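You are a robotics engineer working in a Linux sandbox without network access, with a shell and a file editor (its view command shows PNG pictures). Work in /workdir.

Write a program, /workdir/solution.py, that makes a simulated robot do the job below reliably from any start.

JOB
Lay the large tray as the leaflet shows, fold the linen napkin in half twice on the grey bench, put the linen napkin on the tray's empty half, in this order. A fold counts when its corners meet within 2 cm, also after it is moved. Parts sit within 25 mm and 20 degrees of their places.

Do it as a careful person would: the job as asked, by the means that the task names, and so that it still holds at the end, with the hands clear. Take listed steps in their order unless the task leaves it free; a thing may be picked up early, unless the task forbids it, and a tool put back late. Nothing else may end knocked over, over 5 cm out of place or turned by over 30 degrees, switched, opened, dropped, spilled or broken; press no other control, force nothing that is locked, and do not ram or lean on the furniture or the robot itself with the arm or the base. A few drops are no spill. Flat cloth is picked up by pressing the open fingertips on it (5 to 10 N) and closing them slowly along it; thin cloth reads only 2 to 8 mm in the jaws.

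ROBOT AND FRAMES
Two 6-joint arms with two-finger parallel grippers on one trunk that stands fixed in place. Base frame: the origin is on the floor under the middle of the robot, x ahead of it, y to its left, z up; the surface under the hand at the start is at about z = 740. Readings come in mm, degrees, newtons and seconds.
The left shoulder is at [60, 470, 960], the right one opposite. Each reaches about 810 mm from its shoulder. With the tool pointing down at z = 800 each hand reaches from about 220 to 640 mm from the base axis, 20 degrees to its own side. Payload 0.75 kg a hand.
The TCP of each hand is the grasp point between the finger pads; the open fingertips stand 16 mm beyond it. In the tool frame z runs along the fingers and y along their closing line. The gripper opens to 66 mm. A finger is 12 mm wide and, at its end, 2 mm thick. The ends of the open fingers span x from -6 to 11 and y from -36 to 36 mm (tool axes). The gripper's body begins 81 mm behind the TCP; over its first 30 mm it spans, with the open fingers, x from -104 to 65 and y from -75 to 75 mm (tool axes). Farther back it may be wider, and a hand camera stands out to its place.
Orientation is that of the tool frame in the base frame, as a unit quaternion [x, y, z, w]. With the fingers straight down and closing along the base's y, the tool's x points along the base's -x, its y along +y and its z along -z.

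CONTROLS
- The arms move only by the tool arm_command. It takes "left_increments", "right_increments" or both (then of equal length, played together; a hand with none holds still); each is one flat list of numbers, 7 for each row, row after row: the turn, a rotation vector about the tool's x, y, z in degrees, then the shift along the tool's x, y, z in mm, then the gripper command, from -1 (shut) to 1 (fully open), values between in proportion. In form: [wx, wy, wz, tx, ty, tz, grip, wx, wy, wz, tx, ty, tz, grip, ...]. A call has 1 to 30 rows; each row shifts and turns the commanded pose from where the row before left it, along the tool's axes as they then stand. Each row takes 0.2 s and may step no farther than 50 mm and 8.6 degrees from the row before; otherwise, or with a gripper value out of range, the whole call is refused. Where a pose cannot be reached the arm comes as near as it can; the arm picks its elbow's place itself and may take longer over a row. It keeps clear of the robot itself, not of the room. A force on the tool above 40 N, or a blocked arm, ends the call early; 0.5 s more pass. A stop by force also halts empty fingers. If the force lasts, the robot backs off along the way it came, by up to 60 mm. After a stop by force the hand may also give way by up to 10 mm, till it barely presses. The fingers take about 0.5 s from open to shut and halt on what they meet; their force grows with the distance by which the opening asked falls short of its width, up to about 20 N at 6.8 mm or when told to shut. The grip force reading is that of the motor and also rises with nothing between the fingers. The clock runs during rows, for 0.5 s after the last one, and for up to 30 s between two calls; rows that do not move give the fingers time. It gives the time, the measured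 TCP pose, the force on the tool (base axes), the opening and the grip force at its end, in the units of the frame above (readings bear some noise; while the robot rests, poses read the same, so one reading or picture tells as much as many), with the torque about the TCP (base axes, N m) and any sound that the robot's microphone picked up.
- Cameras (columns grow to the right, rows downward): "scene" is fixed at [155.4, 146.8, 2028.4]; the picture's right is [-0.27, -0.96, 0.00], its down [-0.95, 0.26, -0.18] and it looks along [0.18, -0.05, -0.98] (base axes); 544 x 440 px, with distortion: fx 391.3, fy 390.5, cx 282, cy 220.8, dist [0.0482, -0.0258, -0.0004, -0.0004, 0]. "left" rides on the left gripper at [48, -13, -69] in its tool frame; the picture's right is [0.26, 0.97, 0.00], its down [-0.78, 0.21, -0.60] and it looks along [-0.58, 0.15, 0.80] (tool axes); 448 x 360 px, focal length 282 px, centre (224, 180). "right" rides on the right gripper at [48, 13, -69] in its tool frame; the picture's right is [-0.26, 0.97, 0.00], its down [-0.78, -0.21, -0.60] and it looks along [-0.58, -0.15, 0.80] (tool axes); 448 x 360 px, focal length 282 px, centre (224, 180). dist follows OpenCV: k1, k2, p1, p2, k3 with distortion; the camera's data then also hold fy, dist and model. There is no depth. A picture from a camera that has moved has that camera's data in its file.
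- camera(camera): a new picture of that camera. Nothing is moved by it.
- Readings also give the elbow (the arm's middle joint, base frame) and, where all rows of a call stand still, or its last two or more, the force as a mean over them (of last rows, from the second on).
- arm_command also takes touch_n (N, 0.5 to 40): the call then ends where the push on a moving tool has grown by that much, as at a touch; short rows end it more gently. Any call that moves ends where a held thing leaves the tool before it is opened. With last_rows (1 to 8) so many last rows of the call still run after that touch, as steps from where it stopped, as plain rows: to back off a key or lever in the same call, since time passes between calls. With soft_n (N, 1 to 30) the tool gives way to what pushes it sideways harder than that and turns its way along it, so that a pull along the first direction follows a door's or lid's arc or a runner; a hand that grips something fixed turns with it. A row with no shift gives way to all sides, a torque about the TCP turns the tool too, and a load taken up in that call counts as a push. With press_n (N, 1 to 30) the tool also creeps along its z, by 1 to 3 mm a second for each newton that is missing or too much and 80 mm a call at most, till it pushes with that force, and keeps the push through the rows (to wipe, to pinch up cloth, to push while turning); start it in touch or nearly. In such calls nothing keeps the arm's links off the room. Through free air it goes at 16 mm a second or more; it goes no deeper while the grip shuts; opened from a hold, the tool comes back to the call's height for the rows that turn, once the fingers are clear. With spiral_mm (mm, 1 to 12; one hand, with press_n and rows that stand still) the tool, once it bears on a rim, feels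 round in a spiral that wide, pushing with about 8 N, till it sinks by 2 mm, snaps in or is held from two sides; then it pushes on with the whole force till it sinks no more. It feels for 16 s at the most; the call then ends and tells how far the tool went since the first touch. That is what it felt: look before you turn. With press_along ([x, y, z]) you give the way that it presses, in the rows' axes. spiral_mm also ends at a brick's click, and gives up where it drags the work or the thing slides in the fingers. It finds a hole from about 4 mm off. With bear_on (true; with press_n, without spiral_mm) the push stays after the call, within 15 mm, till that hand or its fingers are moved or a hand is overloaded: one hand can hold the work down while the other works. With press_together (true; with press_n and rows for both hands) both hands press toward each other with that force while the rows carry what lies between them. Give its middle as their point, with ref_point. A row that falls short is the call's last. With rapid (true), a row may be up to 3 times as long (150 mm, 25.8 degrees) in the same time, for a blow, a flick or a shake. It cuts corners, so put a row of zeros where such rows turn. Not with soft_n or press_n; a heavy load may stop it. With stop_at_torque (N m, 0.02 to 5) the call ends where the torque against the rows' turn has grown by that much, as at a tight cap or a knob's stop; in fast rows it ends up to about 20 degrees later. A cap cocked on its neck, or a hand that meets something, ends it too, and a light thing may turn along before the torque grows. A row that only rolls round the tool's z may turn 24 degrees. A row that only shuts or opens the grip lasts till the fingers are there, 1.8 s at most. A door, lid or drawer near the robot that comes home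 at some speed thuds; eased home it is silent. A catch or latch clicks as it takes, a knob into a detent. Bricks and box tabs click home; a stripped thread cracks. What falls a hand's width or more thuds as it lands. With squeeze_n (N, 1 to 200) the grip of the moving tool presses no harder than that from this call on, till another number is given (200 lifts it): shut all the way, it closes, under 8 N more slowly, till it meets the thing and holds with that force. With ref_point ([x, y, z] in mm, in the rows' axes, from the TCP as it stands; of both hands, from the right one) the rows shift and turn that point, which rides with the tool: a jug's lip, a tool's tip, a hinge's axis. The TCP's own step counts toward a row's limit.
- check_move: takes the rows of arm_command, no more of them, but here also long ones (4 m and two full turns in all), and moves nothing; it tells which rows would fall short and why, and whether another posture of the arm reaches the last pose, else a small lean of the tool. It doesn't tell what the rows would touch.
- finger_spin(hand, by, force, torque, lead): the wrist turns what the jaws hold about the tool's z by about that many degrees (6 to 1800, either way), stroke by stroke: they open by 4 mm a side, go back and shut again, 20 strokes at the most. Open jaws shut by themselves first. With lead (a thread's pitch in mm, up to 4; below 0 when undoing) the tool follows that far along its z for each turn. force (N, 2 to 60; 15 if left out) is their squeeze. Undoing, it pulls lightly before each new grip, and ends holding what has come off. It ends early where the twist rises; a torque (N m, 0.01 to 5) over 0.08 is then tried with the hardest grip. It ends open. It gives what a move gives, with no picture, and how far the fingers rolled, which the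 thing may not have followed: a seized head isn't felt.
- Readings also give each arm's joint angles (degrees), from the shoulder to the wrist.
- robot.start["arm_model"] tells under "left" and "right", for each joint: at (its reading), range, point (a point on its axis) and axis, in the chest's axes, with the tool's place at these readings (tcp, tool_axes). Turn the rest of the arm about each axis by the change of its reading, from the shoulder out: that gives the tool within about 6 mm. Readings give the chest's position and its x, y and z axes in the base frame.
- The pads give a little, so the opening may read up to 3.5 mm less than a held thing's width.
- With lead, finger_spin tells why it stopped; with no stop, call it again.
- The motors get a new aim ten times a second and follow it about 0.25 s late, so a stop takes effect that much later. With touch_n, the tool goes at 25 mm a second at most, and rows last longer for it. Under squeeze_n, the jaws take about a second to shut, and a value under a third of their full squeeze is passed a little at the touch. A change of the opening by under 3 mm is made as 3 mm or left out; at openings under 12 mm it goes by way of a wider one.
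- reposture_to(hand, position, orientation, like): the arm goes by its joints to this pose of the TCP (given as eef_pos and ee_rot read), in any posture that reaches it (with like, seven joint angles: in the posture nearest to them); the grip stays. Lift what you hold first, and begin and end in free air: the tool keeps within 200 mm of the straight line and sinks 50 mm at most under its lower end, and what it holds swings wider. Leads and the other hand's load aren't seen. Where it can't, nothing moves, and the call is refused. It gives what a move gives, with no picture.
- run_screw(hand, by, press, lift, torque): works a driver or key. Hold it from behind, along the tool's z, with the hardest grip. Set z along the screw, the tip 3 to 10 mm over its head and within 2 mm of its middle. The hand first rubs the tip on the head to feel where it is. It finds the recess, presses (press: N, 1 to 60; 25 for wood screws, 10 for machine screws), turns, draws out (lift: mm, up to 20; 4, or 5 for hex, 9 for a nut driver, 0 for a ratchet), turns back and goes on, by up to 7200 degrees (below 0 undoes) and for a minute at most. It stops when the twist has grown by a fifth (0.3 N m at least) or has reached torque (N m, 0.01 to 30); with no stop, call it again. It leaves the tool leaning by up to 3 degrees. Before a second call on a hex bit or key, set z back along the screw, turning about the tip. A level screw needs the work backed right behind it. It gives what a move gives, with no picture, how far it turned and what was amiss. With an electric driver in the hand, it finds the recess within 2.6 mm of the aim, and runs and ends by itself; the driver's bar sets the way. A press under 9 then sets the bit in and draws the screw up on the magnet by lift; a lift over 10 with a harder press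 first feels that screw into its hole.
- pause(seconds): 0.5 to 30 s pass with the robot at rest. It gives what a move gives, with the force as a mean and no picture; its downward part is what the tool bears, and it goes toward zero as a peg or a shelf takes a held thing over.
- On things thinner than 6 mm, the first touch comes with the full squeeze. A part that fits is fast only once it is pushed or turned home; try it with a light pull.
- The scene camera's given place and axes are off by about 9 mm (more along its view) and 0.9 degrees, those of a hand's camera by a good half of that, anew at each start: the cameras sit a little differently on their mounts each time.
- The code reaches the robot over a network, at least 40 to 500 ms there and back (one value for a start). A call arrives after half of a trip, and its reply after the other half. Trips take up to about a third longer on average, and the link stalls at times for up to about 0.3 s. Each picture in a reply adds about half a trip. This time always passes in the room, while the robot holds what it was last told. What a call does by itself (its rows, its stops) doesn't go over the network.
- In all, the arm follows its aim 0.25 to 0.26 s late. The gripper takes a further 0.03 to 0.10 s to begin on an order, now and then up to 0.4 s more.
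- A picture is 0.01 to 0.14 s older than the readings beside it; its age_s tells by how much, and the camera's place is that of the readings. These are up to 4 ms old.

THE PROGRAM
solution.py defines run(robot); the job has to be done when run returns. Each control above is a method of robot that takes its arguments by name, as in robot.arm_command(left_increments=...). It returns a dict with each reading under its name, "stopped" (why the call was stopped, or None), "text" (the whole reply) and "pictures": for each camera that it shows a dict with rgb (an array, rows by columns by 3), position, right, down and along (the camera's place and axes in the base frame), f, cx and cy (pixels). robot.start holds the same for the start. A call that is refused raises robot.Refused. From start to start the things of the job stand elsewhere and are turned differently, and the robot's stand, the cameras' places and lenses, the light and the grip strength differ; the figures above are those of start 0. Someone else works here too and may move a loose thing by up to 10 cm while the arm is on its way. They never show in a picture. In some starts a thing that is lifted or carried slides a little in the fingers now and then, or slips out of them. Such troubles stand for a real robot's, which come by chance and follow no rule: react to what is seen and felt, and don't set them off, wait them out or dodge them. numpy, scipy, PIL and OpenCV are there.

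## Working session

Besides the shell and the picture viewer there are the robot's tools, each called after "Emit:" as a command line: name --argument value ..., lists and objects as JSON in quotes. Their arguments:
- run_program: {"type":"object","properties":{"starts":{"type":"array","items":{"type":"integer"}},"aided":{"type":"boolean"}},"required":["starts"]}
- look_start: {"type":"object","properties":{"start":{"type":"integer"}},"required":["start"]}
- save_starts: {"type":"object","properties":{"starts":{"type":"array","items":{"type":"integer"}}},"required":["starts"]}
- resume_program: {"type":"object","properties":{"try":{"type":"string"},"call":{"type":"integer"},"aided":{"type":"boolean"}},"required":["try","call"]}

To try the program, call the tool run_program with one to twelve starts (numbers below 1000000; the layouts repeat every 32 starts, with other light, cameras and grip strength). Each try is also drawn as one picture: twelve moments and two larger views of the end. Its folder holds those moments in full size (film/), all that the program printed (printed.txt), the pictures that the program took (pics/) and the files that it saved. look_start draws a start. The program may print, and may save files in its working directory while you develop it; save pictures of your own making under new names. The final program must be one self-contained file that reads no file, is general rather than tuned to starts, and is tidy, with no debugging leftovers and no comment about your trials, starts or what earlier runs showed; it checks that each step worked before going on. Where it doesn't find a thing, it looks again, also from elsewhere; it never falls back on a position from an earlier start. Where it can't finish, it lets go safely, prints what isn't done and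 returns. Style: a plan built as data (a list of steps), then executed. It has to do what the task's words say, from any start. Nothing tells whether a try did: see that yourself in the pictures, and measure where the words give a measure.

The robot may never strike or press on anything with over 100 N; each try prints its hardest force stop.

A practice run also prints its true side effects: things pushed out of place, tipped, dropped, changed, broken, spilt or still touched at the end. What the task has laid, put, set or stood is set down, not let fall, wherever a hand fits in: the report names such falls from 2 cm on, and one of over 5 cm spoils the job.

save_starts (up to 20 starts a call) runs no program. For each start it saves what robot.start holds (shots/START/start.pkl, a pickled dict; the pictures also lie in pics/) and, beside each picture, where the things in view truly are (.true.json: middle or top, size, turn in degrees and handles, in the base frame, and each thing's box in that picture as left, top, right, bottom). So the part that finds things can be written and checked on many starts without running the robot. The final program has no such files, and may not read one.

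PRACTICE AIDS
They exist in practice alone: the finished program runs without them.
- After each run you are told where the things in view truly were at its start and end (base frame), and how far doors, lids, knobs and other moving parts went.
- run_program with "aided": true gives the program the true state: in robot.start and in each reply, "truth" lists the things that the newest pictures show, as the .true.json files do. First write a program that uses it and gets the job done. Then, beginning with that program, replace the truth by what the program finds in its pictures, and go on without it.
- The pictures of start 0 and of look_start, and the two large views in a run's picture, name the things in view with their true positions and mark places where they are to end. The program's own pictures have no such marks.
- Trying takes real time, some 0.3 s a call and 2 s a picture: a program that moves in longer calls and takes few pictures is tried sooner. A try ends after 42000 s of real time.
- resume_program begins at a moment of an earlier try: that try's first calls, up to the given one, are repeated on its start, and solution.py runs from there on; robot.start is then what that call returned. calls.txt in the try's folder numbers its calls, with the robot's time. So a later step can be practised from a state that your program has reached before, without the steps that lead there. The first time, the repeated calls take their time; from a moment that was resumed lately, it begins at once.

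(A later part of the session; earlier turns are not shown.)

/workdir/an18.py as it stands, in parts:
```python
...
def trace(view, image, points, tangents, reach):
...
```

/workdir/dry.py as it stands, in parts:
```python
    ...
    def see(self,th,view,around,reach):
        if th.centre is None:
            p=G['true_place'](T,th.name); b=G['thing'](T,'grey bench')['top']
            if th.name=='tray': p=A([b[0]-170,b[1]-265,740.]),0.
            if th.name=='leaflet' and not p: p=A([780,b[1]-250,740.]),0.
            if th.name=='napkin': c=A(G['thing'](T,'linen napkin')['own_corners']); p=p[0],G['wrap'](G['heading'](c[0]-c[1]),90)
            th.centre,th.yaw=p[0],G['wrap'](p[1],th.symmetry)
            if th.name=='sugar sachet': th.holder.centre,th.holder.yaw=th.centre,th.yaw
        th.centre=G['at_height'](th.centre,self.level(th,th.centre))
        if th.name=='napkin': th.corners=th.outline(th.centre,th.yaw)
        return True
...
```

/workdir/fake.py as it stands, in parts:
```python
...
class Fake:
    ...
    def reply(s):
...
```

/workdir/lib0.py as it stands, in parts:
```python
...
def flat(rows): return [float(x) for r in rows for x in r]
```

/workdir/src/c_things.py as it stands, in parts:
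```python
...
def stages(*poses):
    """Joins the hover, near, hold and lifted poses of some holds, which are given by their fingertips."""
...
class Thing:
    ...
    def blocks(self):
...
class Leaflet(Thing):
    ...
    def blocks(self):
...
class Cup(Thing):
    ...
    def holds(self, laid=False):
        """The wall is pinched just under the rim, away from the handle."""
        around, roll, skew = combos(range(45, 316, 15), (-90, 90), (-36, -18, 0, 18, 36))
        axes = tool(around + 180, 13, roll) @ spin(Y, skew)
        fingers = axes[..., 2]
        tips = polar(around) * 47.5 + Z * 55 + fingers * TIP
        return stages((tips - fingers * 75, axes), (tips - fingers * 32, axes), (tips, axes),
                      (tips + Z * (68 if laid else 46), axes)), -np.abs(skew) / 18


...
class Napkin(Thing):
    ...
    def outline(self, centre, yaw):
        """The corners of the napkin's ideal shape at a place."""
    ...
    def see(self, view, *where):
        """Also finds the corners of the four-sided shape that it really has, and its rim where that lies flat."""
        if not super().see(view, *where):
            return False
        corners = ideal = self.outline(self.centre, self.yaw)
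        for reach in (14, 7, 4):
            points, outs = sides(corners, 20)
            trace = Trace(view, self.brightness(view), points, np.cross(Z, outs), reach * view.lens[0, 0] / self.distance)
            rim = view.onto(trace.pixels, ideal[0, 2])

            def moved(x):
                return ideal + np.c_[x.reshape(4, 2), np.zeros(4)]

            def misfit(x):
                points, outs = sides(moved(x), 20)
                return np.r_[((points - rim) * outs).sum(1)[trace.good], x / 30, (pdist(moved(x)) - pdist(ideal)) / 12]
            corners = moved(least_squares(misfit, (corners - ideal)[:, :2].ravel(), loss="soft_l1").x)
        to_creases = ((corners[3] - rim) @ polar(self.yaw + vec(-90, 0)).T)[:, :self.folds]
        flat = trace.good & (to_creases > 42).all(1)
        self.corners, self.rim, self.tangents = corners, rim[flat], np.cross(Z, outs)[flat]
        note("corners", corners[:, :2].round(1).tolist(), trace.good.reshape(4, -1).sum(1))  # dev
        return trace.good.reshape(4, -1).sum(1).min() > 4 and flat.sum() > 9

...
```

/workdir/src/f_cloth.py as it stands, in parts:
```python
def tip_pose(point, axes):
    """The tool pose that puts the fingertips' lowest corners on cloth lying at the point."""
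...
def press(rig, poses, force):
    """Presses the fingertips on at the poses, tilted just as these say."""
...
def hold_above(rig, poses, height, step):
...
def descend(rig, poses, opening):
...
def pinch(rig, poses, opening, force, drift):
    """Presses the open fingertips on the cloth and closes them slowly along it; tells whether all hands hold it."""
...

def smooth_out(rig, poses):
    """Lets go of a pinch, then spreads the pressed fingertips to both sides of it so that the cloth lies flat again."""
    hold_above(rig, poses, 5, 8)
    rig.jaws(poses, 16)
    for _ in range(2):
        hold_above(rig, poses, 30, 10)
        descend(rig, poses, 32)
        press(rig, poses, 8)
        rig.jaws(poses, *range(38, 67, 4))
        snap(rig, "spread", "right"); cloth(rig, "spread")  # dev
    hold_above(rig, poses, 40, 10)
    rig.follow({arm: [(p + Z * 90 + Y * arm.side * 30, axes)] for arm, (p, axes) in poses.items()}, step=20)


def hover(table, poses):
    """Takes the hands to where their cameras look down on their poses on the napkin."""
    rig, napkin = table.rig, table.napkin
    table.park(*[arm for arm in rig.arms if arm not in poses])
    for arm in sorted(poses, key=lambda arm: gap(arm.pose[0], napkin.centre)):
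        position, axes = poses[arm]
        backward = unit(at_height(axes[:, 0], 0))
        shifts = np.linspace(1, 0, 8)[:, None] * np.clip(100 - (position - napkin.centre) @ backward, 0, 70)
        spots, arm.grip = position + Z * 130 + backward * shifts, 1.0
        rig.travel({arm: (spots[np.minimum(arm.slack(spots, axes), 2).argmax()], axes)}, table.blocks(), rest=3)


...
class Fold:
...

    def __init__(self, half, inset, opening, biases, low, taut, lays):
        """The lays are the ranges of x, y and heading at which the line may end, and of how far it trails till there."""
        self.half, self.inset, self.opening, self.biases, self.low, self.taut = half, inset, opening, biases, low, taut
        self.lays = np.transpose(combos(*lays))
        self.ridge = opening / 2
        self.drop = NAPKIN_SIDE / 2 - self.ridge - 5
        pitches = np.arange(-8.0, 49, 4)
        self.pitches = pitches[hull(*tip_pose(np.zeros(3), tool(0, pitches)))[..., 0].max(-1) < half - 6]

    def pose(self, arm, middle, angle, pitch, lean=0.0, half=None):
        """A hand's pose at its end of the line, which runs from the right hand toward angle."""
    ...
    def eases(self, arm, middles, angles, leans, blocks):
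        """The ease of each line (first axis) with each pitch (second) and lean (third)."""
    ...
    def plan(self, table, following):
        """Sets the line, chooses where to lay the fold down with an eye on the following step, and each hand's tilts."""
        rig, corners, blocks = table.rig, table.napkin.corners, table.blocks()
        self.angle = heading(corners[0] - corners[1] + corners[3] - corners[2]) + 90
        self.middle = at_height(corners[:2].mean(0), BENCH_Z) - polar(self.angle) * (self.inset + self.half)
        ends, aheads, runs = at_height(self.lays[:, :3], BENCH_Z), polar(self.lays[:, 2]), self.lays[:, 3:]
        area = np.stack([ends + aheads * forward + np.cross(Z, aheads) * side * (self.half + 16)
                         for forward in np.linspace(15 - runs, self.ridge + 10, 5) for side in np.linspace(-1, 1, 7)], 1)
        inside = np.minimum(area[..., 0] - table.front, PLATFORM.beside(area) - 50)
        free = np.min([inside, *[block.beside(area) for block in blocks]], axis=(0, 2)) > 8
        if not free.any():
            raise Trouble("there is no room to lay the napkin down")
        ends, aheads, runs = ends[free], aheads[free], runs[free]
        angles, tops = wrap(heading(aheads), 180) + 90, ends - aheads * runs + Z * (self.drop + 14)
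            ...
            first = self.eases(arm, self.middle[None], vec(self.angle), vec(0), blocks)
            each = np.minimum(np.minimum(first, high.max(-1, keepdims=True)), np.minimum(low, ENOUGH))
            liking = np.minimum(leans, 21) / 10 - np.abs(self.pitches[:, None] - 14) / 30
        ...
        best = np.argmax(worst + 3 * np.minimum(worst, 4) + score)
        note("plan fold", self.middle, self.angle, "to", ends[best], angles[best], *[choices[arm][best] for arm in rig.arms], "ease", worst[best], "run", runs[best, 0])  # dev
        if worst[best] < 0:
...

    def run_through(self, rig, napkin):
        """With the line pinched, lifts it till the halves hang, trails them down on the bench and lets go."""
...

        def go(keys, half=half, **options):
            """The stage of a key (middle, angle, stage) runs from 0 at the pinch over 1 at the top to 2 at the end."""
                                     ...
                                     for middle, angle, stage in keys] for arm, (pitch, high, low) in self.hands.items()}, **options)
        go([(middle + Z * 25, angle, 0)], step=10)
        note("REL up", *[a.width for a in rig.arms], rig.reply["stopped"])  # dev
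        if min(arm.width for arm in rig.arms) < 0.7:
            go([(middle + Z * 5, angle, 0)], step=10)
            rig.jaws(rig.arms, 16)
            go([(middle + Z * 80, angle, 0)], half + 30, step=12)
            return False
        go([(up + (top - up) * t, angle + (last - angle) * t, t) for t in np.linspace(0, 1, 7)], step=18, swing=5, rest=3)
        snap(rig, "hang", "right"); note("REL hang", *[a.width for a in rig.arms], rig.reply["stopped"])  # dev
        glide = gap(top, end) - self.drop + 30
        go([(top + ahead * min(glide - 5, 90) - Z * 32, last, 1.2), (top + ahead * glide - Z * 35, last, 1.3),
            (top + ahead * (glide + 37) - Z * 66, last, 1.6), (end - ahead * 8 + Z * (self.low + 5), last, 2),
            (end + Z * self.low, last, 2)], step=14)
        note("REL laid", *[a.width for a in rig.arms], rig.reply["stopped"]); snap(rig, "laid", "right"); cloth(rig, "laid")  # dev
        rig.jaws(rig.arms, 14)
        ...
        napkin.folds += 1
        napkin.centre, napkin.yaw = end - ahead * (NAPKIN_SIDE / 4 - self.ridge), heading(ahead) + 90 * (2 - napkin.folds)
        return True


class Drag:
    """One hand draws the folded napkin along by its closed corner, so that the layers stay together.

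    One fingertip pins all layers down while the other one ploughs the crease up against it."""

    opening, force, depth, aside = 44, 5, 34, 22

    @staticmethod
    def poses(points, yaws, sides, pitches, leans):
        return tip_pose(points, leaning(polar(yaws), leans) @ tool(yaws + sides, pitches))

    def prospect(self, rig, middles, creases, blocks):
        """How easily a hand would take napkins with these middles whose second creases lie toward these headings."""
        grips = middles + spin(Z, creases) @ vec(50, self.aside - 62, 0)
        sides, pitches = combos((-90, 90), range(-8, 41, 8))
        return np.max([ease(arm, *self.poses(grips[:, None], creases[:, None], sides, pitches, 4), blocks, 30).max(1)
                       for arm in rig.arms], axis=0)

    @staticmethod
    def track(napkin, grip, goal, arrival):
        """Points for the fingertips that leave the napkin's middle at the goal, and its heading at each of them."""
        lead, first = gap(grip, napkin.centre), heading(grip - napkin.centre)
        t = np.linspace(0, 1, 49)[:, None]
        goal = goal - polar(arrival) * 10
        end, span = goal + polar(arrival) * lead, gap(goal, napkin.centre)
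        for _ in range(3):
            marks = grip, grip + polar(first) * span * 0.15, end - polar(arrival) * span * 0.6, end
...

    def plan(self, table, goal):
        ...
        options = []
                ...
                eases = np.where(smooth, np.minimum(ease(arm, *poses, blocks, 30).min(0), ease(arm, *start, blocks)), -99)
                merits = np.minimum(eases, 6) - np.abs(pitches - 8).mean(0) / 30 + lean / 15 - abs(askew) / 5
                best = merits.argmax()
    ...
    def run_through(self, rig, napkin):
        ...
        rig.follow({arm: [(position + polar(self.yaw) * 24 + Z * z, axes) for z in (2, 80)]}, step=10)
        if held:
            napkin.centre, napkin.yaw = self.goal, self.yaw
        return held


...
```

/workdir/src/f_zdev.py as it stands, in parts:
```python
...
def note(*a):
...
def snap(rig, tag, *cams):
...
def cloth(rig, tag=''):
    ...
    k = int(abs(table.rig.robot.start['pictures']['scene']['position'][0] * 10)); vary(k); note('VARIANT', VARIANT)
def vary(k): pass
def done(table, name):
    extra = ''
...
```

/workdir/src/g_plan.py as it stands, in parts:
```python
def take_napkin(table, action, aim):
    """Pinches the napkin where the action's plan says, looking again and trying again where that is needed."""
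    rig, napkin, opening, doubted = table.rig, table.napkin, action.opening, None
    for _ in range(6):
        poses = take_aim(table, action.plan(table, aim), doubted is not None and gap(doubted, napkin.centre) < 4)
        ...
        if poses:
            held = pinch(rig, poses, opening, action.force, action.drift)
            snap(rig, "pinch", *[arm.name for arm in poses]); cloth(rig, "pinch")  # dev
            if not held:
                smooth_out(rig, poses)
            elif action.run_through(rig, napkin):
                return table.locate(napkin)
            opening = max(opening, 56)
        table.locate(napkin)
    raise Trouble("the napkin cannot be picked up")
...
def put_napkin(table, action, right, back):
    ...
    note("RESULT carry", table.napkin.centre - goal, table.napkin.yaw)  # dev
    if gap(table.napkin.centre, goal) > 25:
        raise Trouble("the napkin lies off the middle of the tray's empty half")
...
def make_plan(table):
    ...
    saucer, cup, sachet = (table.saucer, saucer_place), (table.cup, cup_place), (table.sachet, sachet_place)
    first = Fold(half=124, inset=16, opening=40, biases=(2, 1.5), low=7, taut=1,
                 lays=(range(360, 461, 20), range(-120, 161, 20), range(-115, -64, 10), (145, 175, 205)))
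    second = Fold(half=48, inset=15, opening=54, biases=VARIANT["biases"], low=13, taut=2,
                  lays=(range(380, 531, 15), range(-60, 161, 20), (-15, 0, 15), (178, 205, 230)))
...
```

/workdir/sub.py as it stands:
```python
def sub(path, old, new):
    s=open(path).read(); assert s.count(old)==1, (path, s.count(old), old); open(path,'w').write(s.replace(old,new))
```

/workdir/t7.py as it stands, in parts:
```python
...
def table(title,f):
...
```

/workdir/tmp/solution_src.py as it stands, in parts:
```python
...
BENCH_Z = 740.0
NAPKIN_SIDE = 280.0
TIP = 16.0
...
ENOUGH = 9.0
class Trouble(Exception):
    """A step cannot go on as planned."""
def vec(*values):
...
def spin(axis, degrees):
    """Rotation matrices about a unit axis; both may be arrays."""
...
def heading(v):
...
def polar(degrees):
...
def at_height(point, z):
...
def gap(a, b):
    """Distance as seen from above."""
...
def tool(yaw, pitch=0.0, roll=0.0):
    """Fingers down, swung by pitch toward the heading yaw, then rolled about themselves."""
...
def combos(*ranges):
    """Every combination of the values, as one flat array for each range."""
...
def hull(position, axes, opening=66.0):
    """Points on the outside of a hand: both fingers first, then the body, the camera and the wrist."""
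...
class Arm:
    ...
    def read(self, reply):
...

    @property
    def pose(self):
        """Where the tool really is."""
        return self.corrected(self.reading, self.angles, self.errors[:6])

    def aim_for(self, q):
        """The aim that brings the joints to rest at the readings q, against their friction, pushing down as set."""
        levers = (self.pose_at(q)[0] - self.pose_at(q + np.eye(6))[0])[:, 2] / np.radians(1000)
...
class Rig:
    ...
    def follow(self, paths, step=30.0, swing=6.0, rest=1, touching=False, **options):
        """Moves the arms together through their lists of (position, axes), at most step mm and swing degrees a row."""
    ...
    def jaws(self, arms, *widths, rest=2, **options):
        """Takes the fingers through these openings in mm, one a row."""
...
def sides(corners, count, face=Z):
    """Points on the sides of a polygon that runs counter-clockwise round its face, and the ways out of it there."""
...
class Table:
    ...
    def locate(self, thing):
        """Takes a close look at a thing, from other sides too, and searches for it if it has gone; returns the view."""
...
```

View /workdir/tmp/a.png

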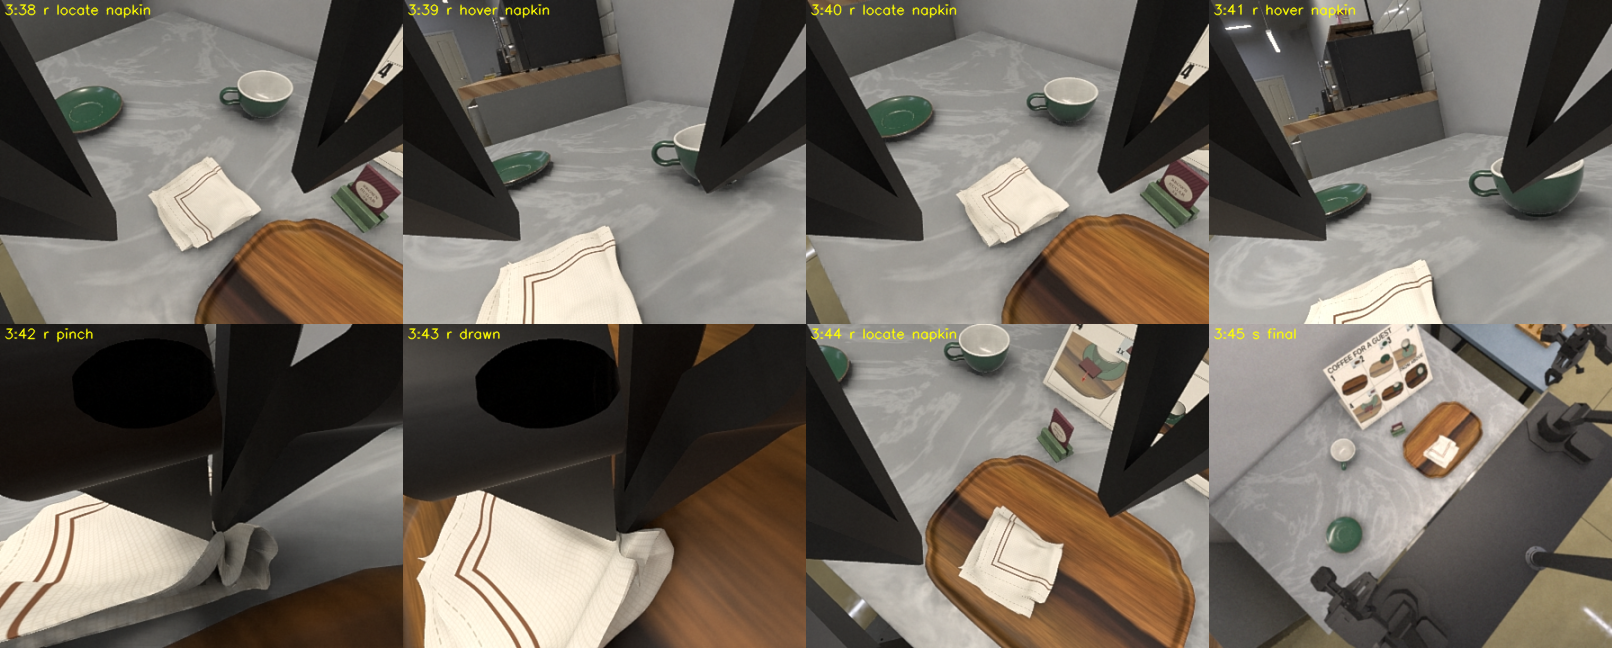

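```bash
cd /workdir && python3 - <<'EOF'
from sub import sub
p='src/c_things.py'
sub(p,'''        self.corners, self.rim, self.tangents = corners, rim[flat], np.cross(Z, outs)[flat]
''','''        self.corners, self.rim, self.tangents = corners, rim[flat], np.cross(Z, outs)[flat]
        self.waist = np.median(np.where(trace.good[:, None], rim, points).reshape(4, 20, 3)[::2, 7:13], axis=1)
''')
sub(p,'''"""Also finds the corners of the four-sided shape that it really has, and its rim where that lies flat."""''','''"""Also finds the corners that it really has, its rim where that lies flat and the middles of two opposite sides."""''')
sub(p,'''        around, roll, skew = combos(range(45, 316, 15), (-90, 90), (-36, -18, 0, 18, 36))
        axes = tool(around + 180, 13, roll) @ spin(Y, skew)
        fingers = axes[..., 2]
        tips = polar(around) * 47.5 + Z * 55 + fingers * TIP
        return stages((tips - fingers * 75, axes), (tips - fingers * 32, axes), (tips, axes),
''','''        around, roll, skew = combos(range(45, 316, 15), (-90, 90), (-66, -52, -36, -18, 0, 18, 36, 52, 66))
        axes, steep = (tool(around + 180, 13, roll) @ spin(Y, angle) for angle in (skew, np.clip(skew, -36, 36)))
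        tips = polar(around) * 47.5 + Z * 55 + axes[..., 2] * TIP
        return stages((tips - steep[..., 2] * 75, axes), (tips - steep[..., 2] * 32, axes), (tips, axes),
''')
p='src/f_cloth.py'
s=open(p).read(); a=s.index('def smooth_out'); b=s.index('def hover'); s=s[:a]+'''def release(rig, poses):
    """Puts pinched cloth back where it was taken up, and lets go of it."""
    hold_above(rig, poses, 5, 12)
    rig.jaws(poses, 16)
    hold_above(rig, poses, 50, 10)


'''+s[b:]; open(p,'w').write(s)
sub(p,'''    def __init__(self, half, inset, opening, biases, low, taut, lays):
        """The lays are the ranges of x, y and heading at which the line may end, and of how far it trails till there."""
        self.half, self.inset, self.opening, self.biases, self.low, self.taut = half, inset, opening, biases, low, taut
''','''    def __init__(self, half, inset, opening, biases, low, taut, lays):
        """The lays are the ranges of x, y and heading at which the line may end, and of how far it trails till there."""
        self.half = self.widest = half
        self.inset, self.opening, self.biases, self.low, self.taut = inset, opening, biases, low, taut
''')
sub(p,'''        pitches = np.arange(-8.0, 49, 4)
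        self.pitches = pitches[hull(*tip_pose(np.zeros(3), tool(0, pitches)))[..., 0].max(-1) < half - 6]
''','''
    @property
    def pitches(self):
        """The pitches toward each other at which the hands do not meet."""
        pitches = np.arange(-8.0, 49, 4)
        return pitches[hull(*tip_pose(np.zeros(3), tool(0, pitches)))[..., 0].max(-1) < self.half - 6]
''')
sub(p,'''        self.middle = at_height(corners[:2].mean(0), BENCH_Z) - polar(self.angle) * (self.inset + self.half)
''','''        left, right = (table.napkin.waist - corners[:2].mean(0)) @ polar(self.angle)
        self.half = np.clip((left - right) / 2 - self.inset, 28, self.widest)
        self.middle = at_height(corners[:2].mean(0), BENCH_Z) + polar(self.angle) * (left - self.inset - self.half)
''')
sub(p,'''"run", runs[best, 0])  # dev''','''"run", runs[best, 0], "half", self.half)  # dev''')
sub(p,'''        go([(middle + Z * 25, angle, 0)], step=10)
        note("REL up", *[a.width for a in rig.arms], rig.reply["stopped"])  # dev
        if min(arm.width for arm in rig.arms) < 0.7:
            go([(middle + Z * 5, angle, 0)], step=10)
            rig.jaws(rig.arms, 16)
            go([(middle + Z * 80, angle, 0)], half + 30, step=12)
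            return False
        go([(up + (top - up) * t, angle + (last - angle) * t, t) for t in np.linspace(0, 1, 7)], step=18, swing=5, rest=3)
        snap(rig, "hang", "right"); note("REL hang", *[a.width for a in rig.arms], rig.reply["stopped"])  # dev
        glide = gap(top, end) - self.drop + 30
        go([(top + ahead * min(glide - 5, 90) - Z * 32, last, 1.2), (top + ahead * glide - Z * 35, last, 1.3),
            (top + ahead * (glide + 37) - Z * 66, last, 1.6), (end - ahead * 8 + Z * (self.low + 5), last, 2),
            (end + Z * self.low, last, 2)], step=14)
''','''        lift = [(up + (top - up) * t, angle + (last - angle) * t, t) for t in np.linspace(0, 1, 7)]
        for keys, step in (([(middle + Z * 25, angle, 0)], 10), (lift, 18)):
            stopped = go(keys, step=step, swing=5, rest=2)
            if FAKE(napkin): return False  # dev
            note("REL up", *[a.width for a in rig.arms], stopped)  # dev
            if stopped or min(arm.width for arm in rig.arms) < 0.7:
                return False
        snap(rig, "hang", "right")  # dev
        glide = gap(top, end) - self.drop + 30
        down = [(top + ahead * min(glide - 5, 90) - Z * 32, last, 1.2), (top + ahead * glide - Z * 35, last, 1.3),
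                (top + ahead * (glide + 37) - Z * 66, last, 1.6), (end - ahead * 8 + Z * (self.low + 5), last, 2),
                (end + Z * self.low, last, 2)]
        if go(down, step=14):
            go(down[-2:], step=14)
''')
sub(p,'''        napkin.centre, napkin.yaw = end - ahead * (NAPKIN_SIDE / 4 - self.ridge), heading(ahead) + 90 * (2 - napkin.folds)
        return True
''','''        napkin.centre, napkin.yaw = end - ahead * (NAPKIN_SIDE / 4 - self.ridge), heading(ahead) + 90 * (2 - napkin.folds)
        return True

    def undo(self, table, poses):
        """Lets go of the line, presses on one half near its outer edge and pulls that outward till the cloth lies flat."""
        rig, leans, options = table.rig, np.arange(-40.0, 41, 10), []
        release(rig, poses)
        for outward in polar(self.angle + vec(-90, 90)):
            ends = self.middle + outward * vec(self.drop - 22, self.drop + self.opening)[:, None]
            merits = {arm: self.eases(arm, ends, np.full(2, self.angle), leans, table.blocks()).min(0) for arm in rig.arms}
            options.append((min(merit.max() for merit in merits.values()), ends, merits))
        easiest, ends, merits = max(options, key=lambda option: option[0])
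        if easiest < 0:
            raise Trouble("the hands cannot pull the napkin flat again")
        pulls = {}
        for arm, merit in merits.items():
            liking = np.minimum(merit, ENOUGH) - np.abs(leans) / 10 - np.abs(self.pitches[:, None] - 14) / 30
            pitch, lean = np.unravel_index(liking.argmax(), liking.shape)
            pulls[arm] = [self.pose(arm, end, self.angle, self.pitches[pitch], leans[lean], self.half - 2) for end in ends]
            note("plan pull", arm.name, ends[0], ends[1], self.pitches[pitch], leans[lean], easiest)  # dev
        starts, stops = ({arm: pull[k] for arm, pull in pulls.items()} for k in (0, 1))
        hold_above(rig, starts, 50, 25)
        descend(rig, starts, 0)
        press(rig, starts, 7)
        snap(rig, "pull", "right"); cloth(rig, "pull")  # dev
        rig.follow({arm: [pose] for arm, pose in stops.items()}, step=7, touching=True)
        snap(rig, "pulled", "right"); cloth(rig, "pulled")  # dev
        hold_above(rig, stops, 40, 10)
        rig.follow({arm: [(p + Z * 90 + polar(self.angle) * arm.side * 40, axes)] for arm, (p, axes) in stops.items()}, step=20)
''')
sub(p,'''- np.abs(pitches - 8).mean(0) / 30 + lean / 15''','''- np.abs(pitches - 8).mean(0) / 30 - np.abs(last - first) / 25 + lean / 15''')
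sub(p,'''        goal = goal - polar(arrival) * 10
''','''        goal = goal + polar(arrival + 95) * 7
''')
sub(p,'''        if held:
            napkin.centre, napkin.yaw = self.goal, self.yaw
        return held
''','''        napkin.centre, napkin.yaw = (self.goal, self.yaw) if held else (position - polar(napkin.yaw - 55) * 50, napkin.yaw)
        return held

    def undo(self, table, poses):
        if self.arm.grip < -0.9:
            release(table.rig, poses)
''')
p='src/g_plan.py'
sub(p,'''    rig, napkin, opening, doubted = table.rig, table.napkin, action.opening, None
''','''    rig, napkin, doubted = table.rig, table.napkin, None
''')
sub(p,'''            held = pinch(rig, poses, opening, action.force, action.drift)
''','''            held = pinch(rig, poses, action.opening, action.force, action.drift)
''')
sub(p,'''            if not held:
                smooth_out(rig, poses)
            elif action.run_through(rig, napkin):
                return table.locate(napkin)
            opening = max(opening, 56)
''','''            if held and action.run_through(rig, napkin):
                return table.locate(napkin)
            action.undo(table, poses)
''')
sub(p,"opening=40, biases=(2, 1.5)","opening=48, biases=(2, 1.5)")
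sub(p,"(145, 175, 205)","(145, 165, 185)")
sub(p,"half=48, inset=15","half=48, inset=14")
sub(p,"gap(table.napkin.centre, goal) > 25","gap(table.napkin.centre, goal) > 50")
sub('src/f_zdev.py','def vary(k): pass','def vary(k): pass\ndef FAKE(napkin): return False')
sub('dry.py',"th.corners=th.outline(th.centre,th.yaw)","th.corners=th.outline(th.centre,th.yaw); th.waist=(th.corners[::2]+th.corners[1::2])/2")
EOF
cat > exp.py <<'EOF'
def vary(k): VARIANT.update(fake=k % 3, depth=11, force=7, limit=12)
_make_plan = make_plan
def make_plan(table):
    return [step for step in _make_plan(table) if step[1] is not lay]
def FAKE(napkin):
    if VARIANT['fake'] == napkin.folds:
        VARIANT['fake'] = None; note('FAKE'); return True
EOF
./mk.sh exp.py && (python3 dry.py 0 1 2 3 4 5 > tmp/d1.txt & python3 dry.py 7 9 11 15 34 43 > tmp/d2.txt; wait; cat tmp/d1.txt tmp/d2.txt | grep -E "^[0-9]|plan pull|taken|TROUBLE|Trace" | uniq | sed 's/740\.//g; s/  */ /g' | cut -c1-570)
```

```text
0 t 237 calls 99 cpu 8
 plan pull left [311.1 -53.2 ] [241.1 -55.7 ] 12.0 30.0 16.81
 plan pull right [311.1 -53.2 ] [241.1 -55.7 ] 12.0 20.0 16.81
 option taken right 11.85 -20.51
1 t 189 calls 74 cpu 6
 option taken right 9.17 -12.15
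2 t 235 calls 99 cpu 7
 plan pull left [345. 62.2 ] [271.6 42.5 ] 36.0 30.0 5.33
 plan pull right [345. 62.2 ] [271.6 42.5 ] 36.0 0.0 5.33
 option taken right 12.81 -17.44
3 t 194 calls 75 cpu 4
 option taken right 2.54 -27.79
4 t 196 calls 74 cpu 4
 option taken right 7.38 -11.82
5 t 233 calls 99 cpu 8
 plan pull left [310.3 58.3 ] [234.6 51.7 ] 36.0 30.0 3.37
 plan pull right [310.3 58.3 ] [234.6 51.7 ] 36.0 20.0 3.37
 option taken right 11.88 -14.41
7 t 246 calls 101 cpu 4
 plan pull left [ 361.1 -153.2 ] [ 291.1 -155.7 ] 12.0 0.0 16.78
 plan pull right [ 361.1 -153.2 ] [ 291.1 -155.7 ] 12.0 0.0 16.78
 option taken right 11.96 -10.17
9 t 186 calls 74 cpu 5
 option taken right 9.22 -16.38
11 t 239 calls 100 cpu 10
 plan pull left [310.3 58.3 ] [234.6 51.7 ] 36.0 30.0 3.37
 plan pull right [310.3 58.3 ] [234.6 51.7 ] 36.0 20.0 3.37
 option taken right 8.19 -23.28
15 t 230 calls 99 cpu 6
 plan pull left [345. 42.2 ] [271.6 22.5 ] 36.0 30.0 5.33
 plan pull right [345. 42.2 ] [271.6 22.5 ] 36.0 0.0 5.33
 option taken right 6.6 -14.46
34 t 187 calls 74 cpu 4
 option taken right 12.8 -17.44
43 t 238 calls 100 cpu 10
 plan pull left [310.3 58.3 ] [234.6 51.7 ] 36.0 30.0 3.37
 plan pull right [310.3 58.3 ] [234.6 51.7 ] 36.0 20.0 3.37
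 option taken right 8.18 -23.28
```

```bash
cd /workdir && ls && wc -l src/*.py && cat mk.sh && cat exp.py
```

```text
an1.py
an10.py
an11.py
an12.py
an13.py
an14.py
an15.py
an16.py
an17.py
an18.py
an19.py
an2.py
an3.py
an4.py
an5.py
an6.py
an7.py
an8.py
an9.py
ca.py
cache.py
cal.json
cam.py
cb.py
cc.py
cd.py
crop.py
dry.py
dv.py
exp.py
exp16.py
exp22.py
exp23.py
exp24.py
exp26.py
exp27.py
exp28.py
fake.py
fk.py
lay.py
lib0.py
lib1.py
lib2.py
lib2_old.py
mk.sh
nt.sh
pics
pre.py
res.sh
runs
sheet.py
shots
solution.py
src
src_027
src_028
src_029
src_030
src_031
src_tmp_before_rewrite
start0
sub.py
sw.py
t1.py
t10.py
t11.py
t12.py
t13.py
t14.py
t15.py
t16.py
t17.py
t18.py
t19.py
t2.py
t20.py
t21.py
t22.py
t23.py
t24.py
t25.py
t26.py
t27.py
t28.py
t29.py
t3.py
t30.py
t31.py
t4.py
t5.py
t6.py
t7.py
t8.py
t9.py
tmp
vw.py
  365 src/a_base.py
  104 src/b_see.py
  249 src/c_things.py
  218 src/d_table.py
  139 src/e_dishes.py
  346 src/f_cloth.py
   71 src/f_zdev.py
  121 src/g_plan.py
 1613 total
#!/bin/bash
# mk.sh [exp.py]  -> solution.py with logging;  mk.sh final -> tidy file
cd /workdir
if [ "$1" = final ]; then cat $(ls src/*.py | grep -v zdev) | grep -v '# dev$' > solution.py
else cat src/*.py ${1:-/dev/null} > solution.py; fi
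python3 -c "import ast;ast.parse(open('solution.py').read())"
def vary(k): VARIANT.update(fake=k % 3, depth=11, force=7, limit=12)
_make_plan = make_plan
def make_plan(table):
    return [step for step in _make_plan(table) if step[1] is not lay]
def FAKE(napkin):
    if VARIANT['fake'] == napkin.folds:
        VARIANT['fake'] = None; note('FAKE'); return True
```

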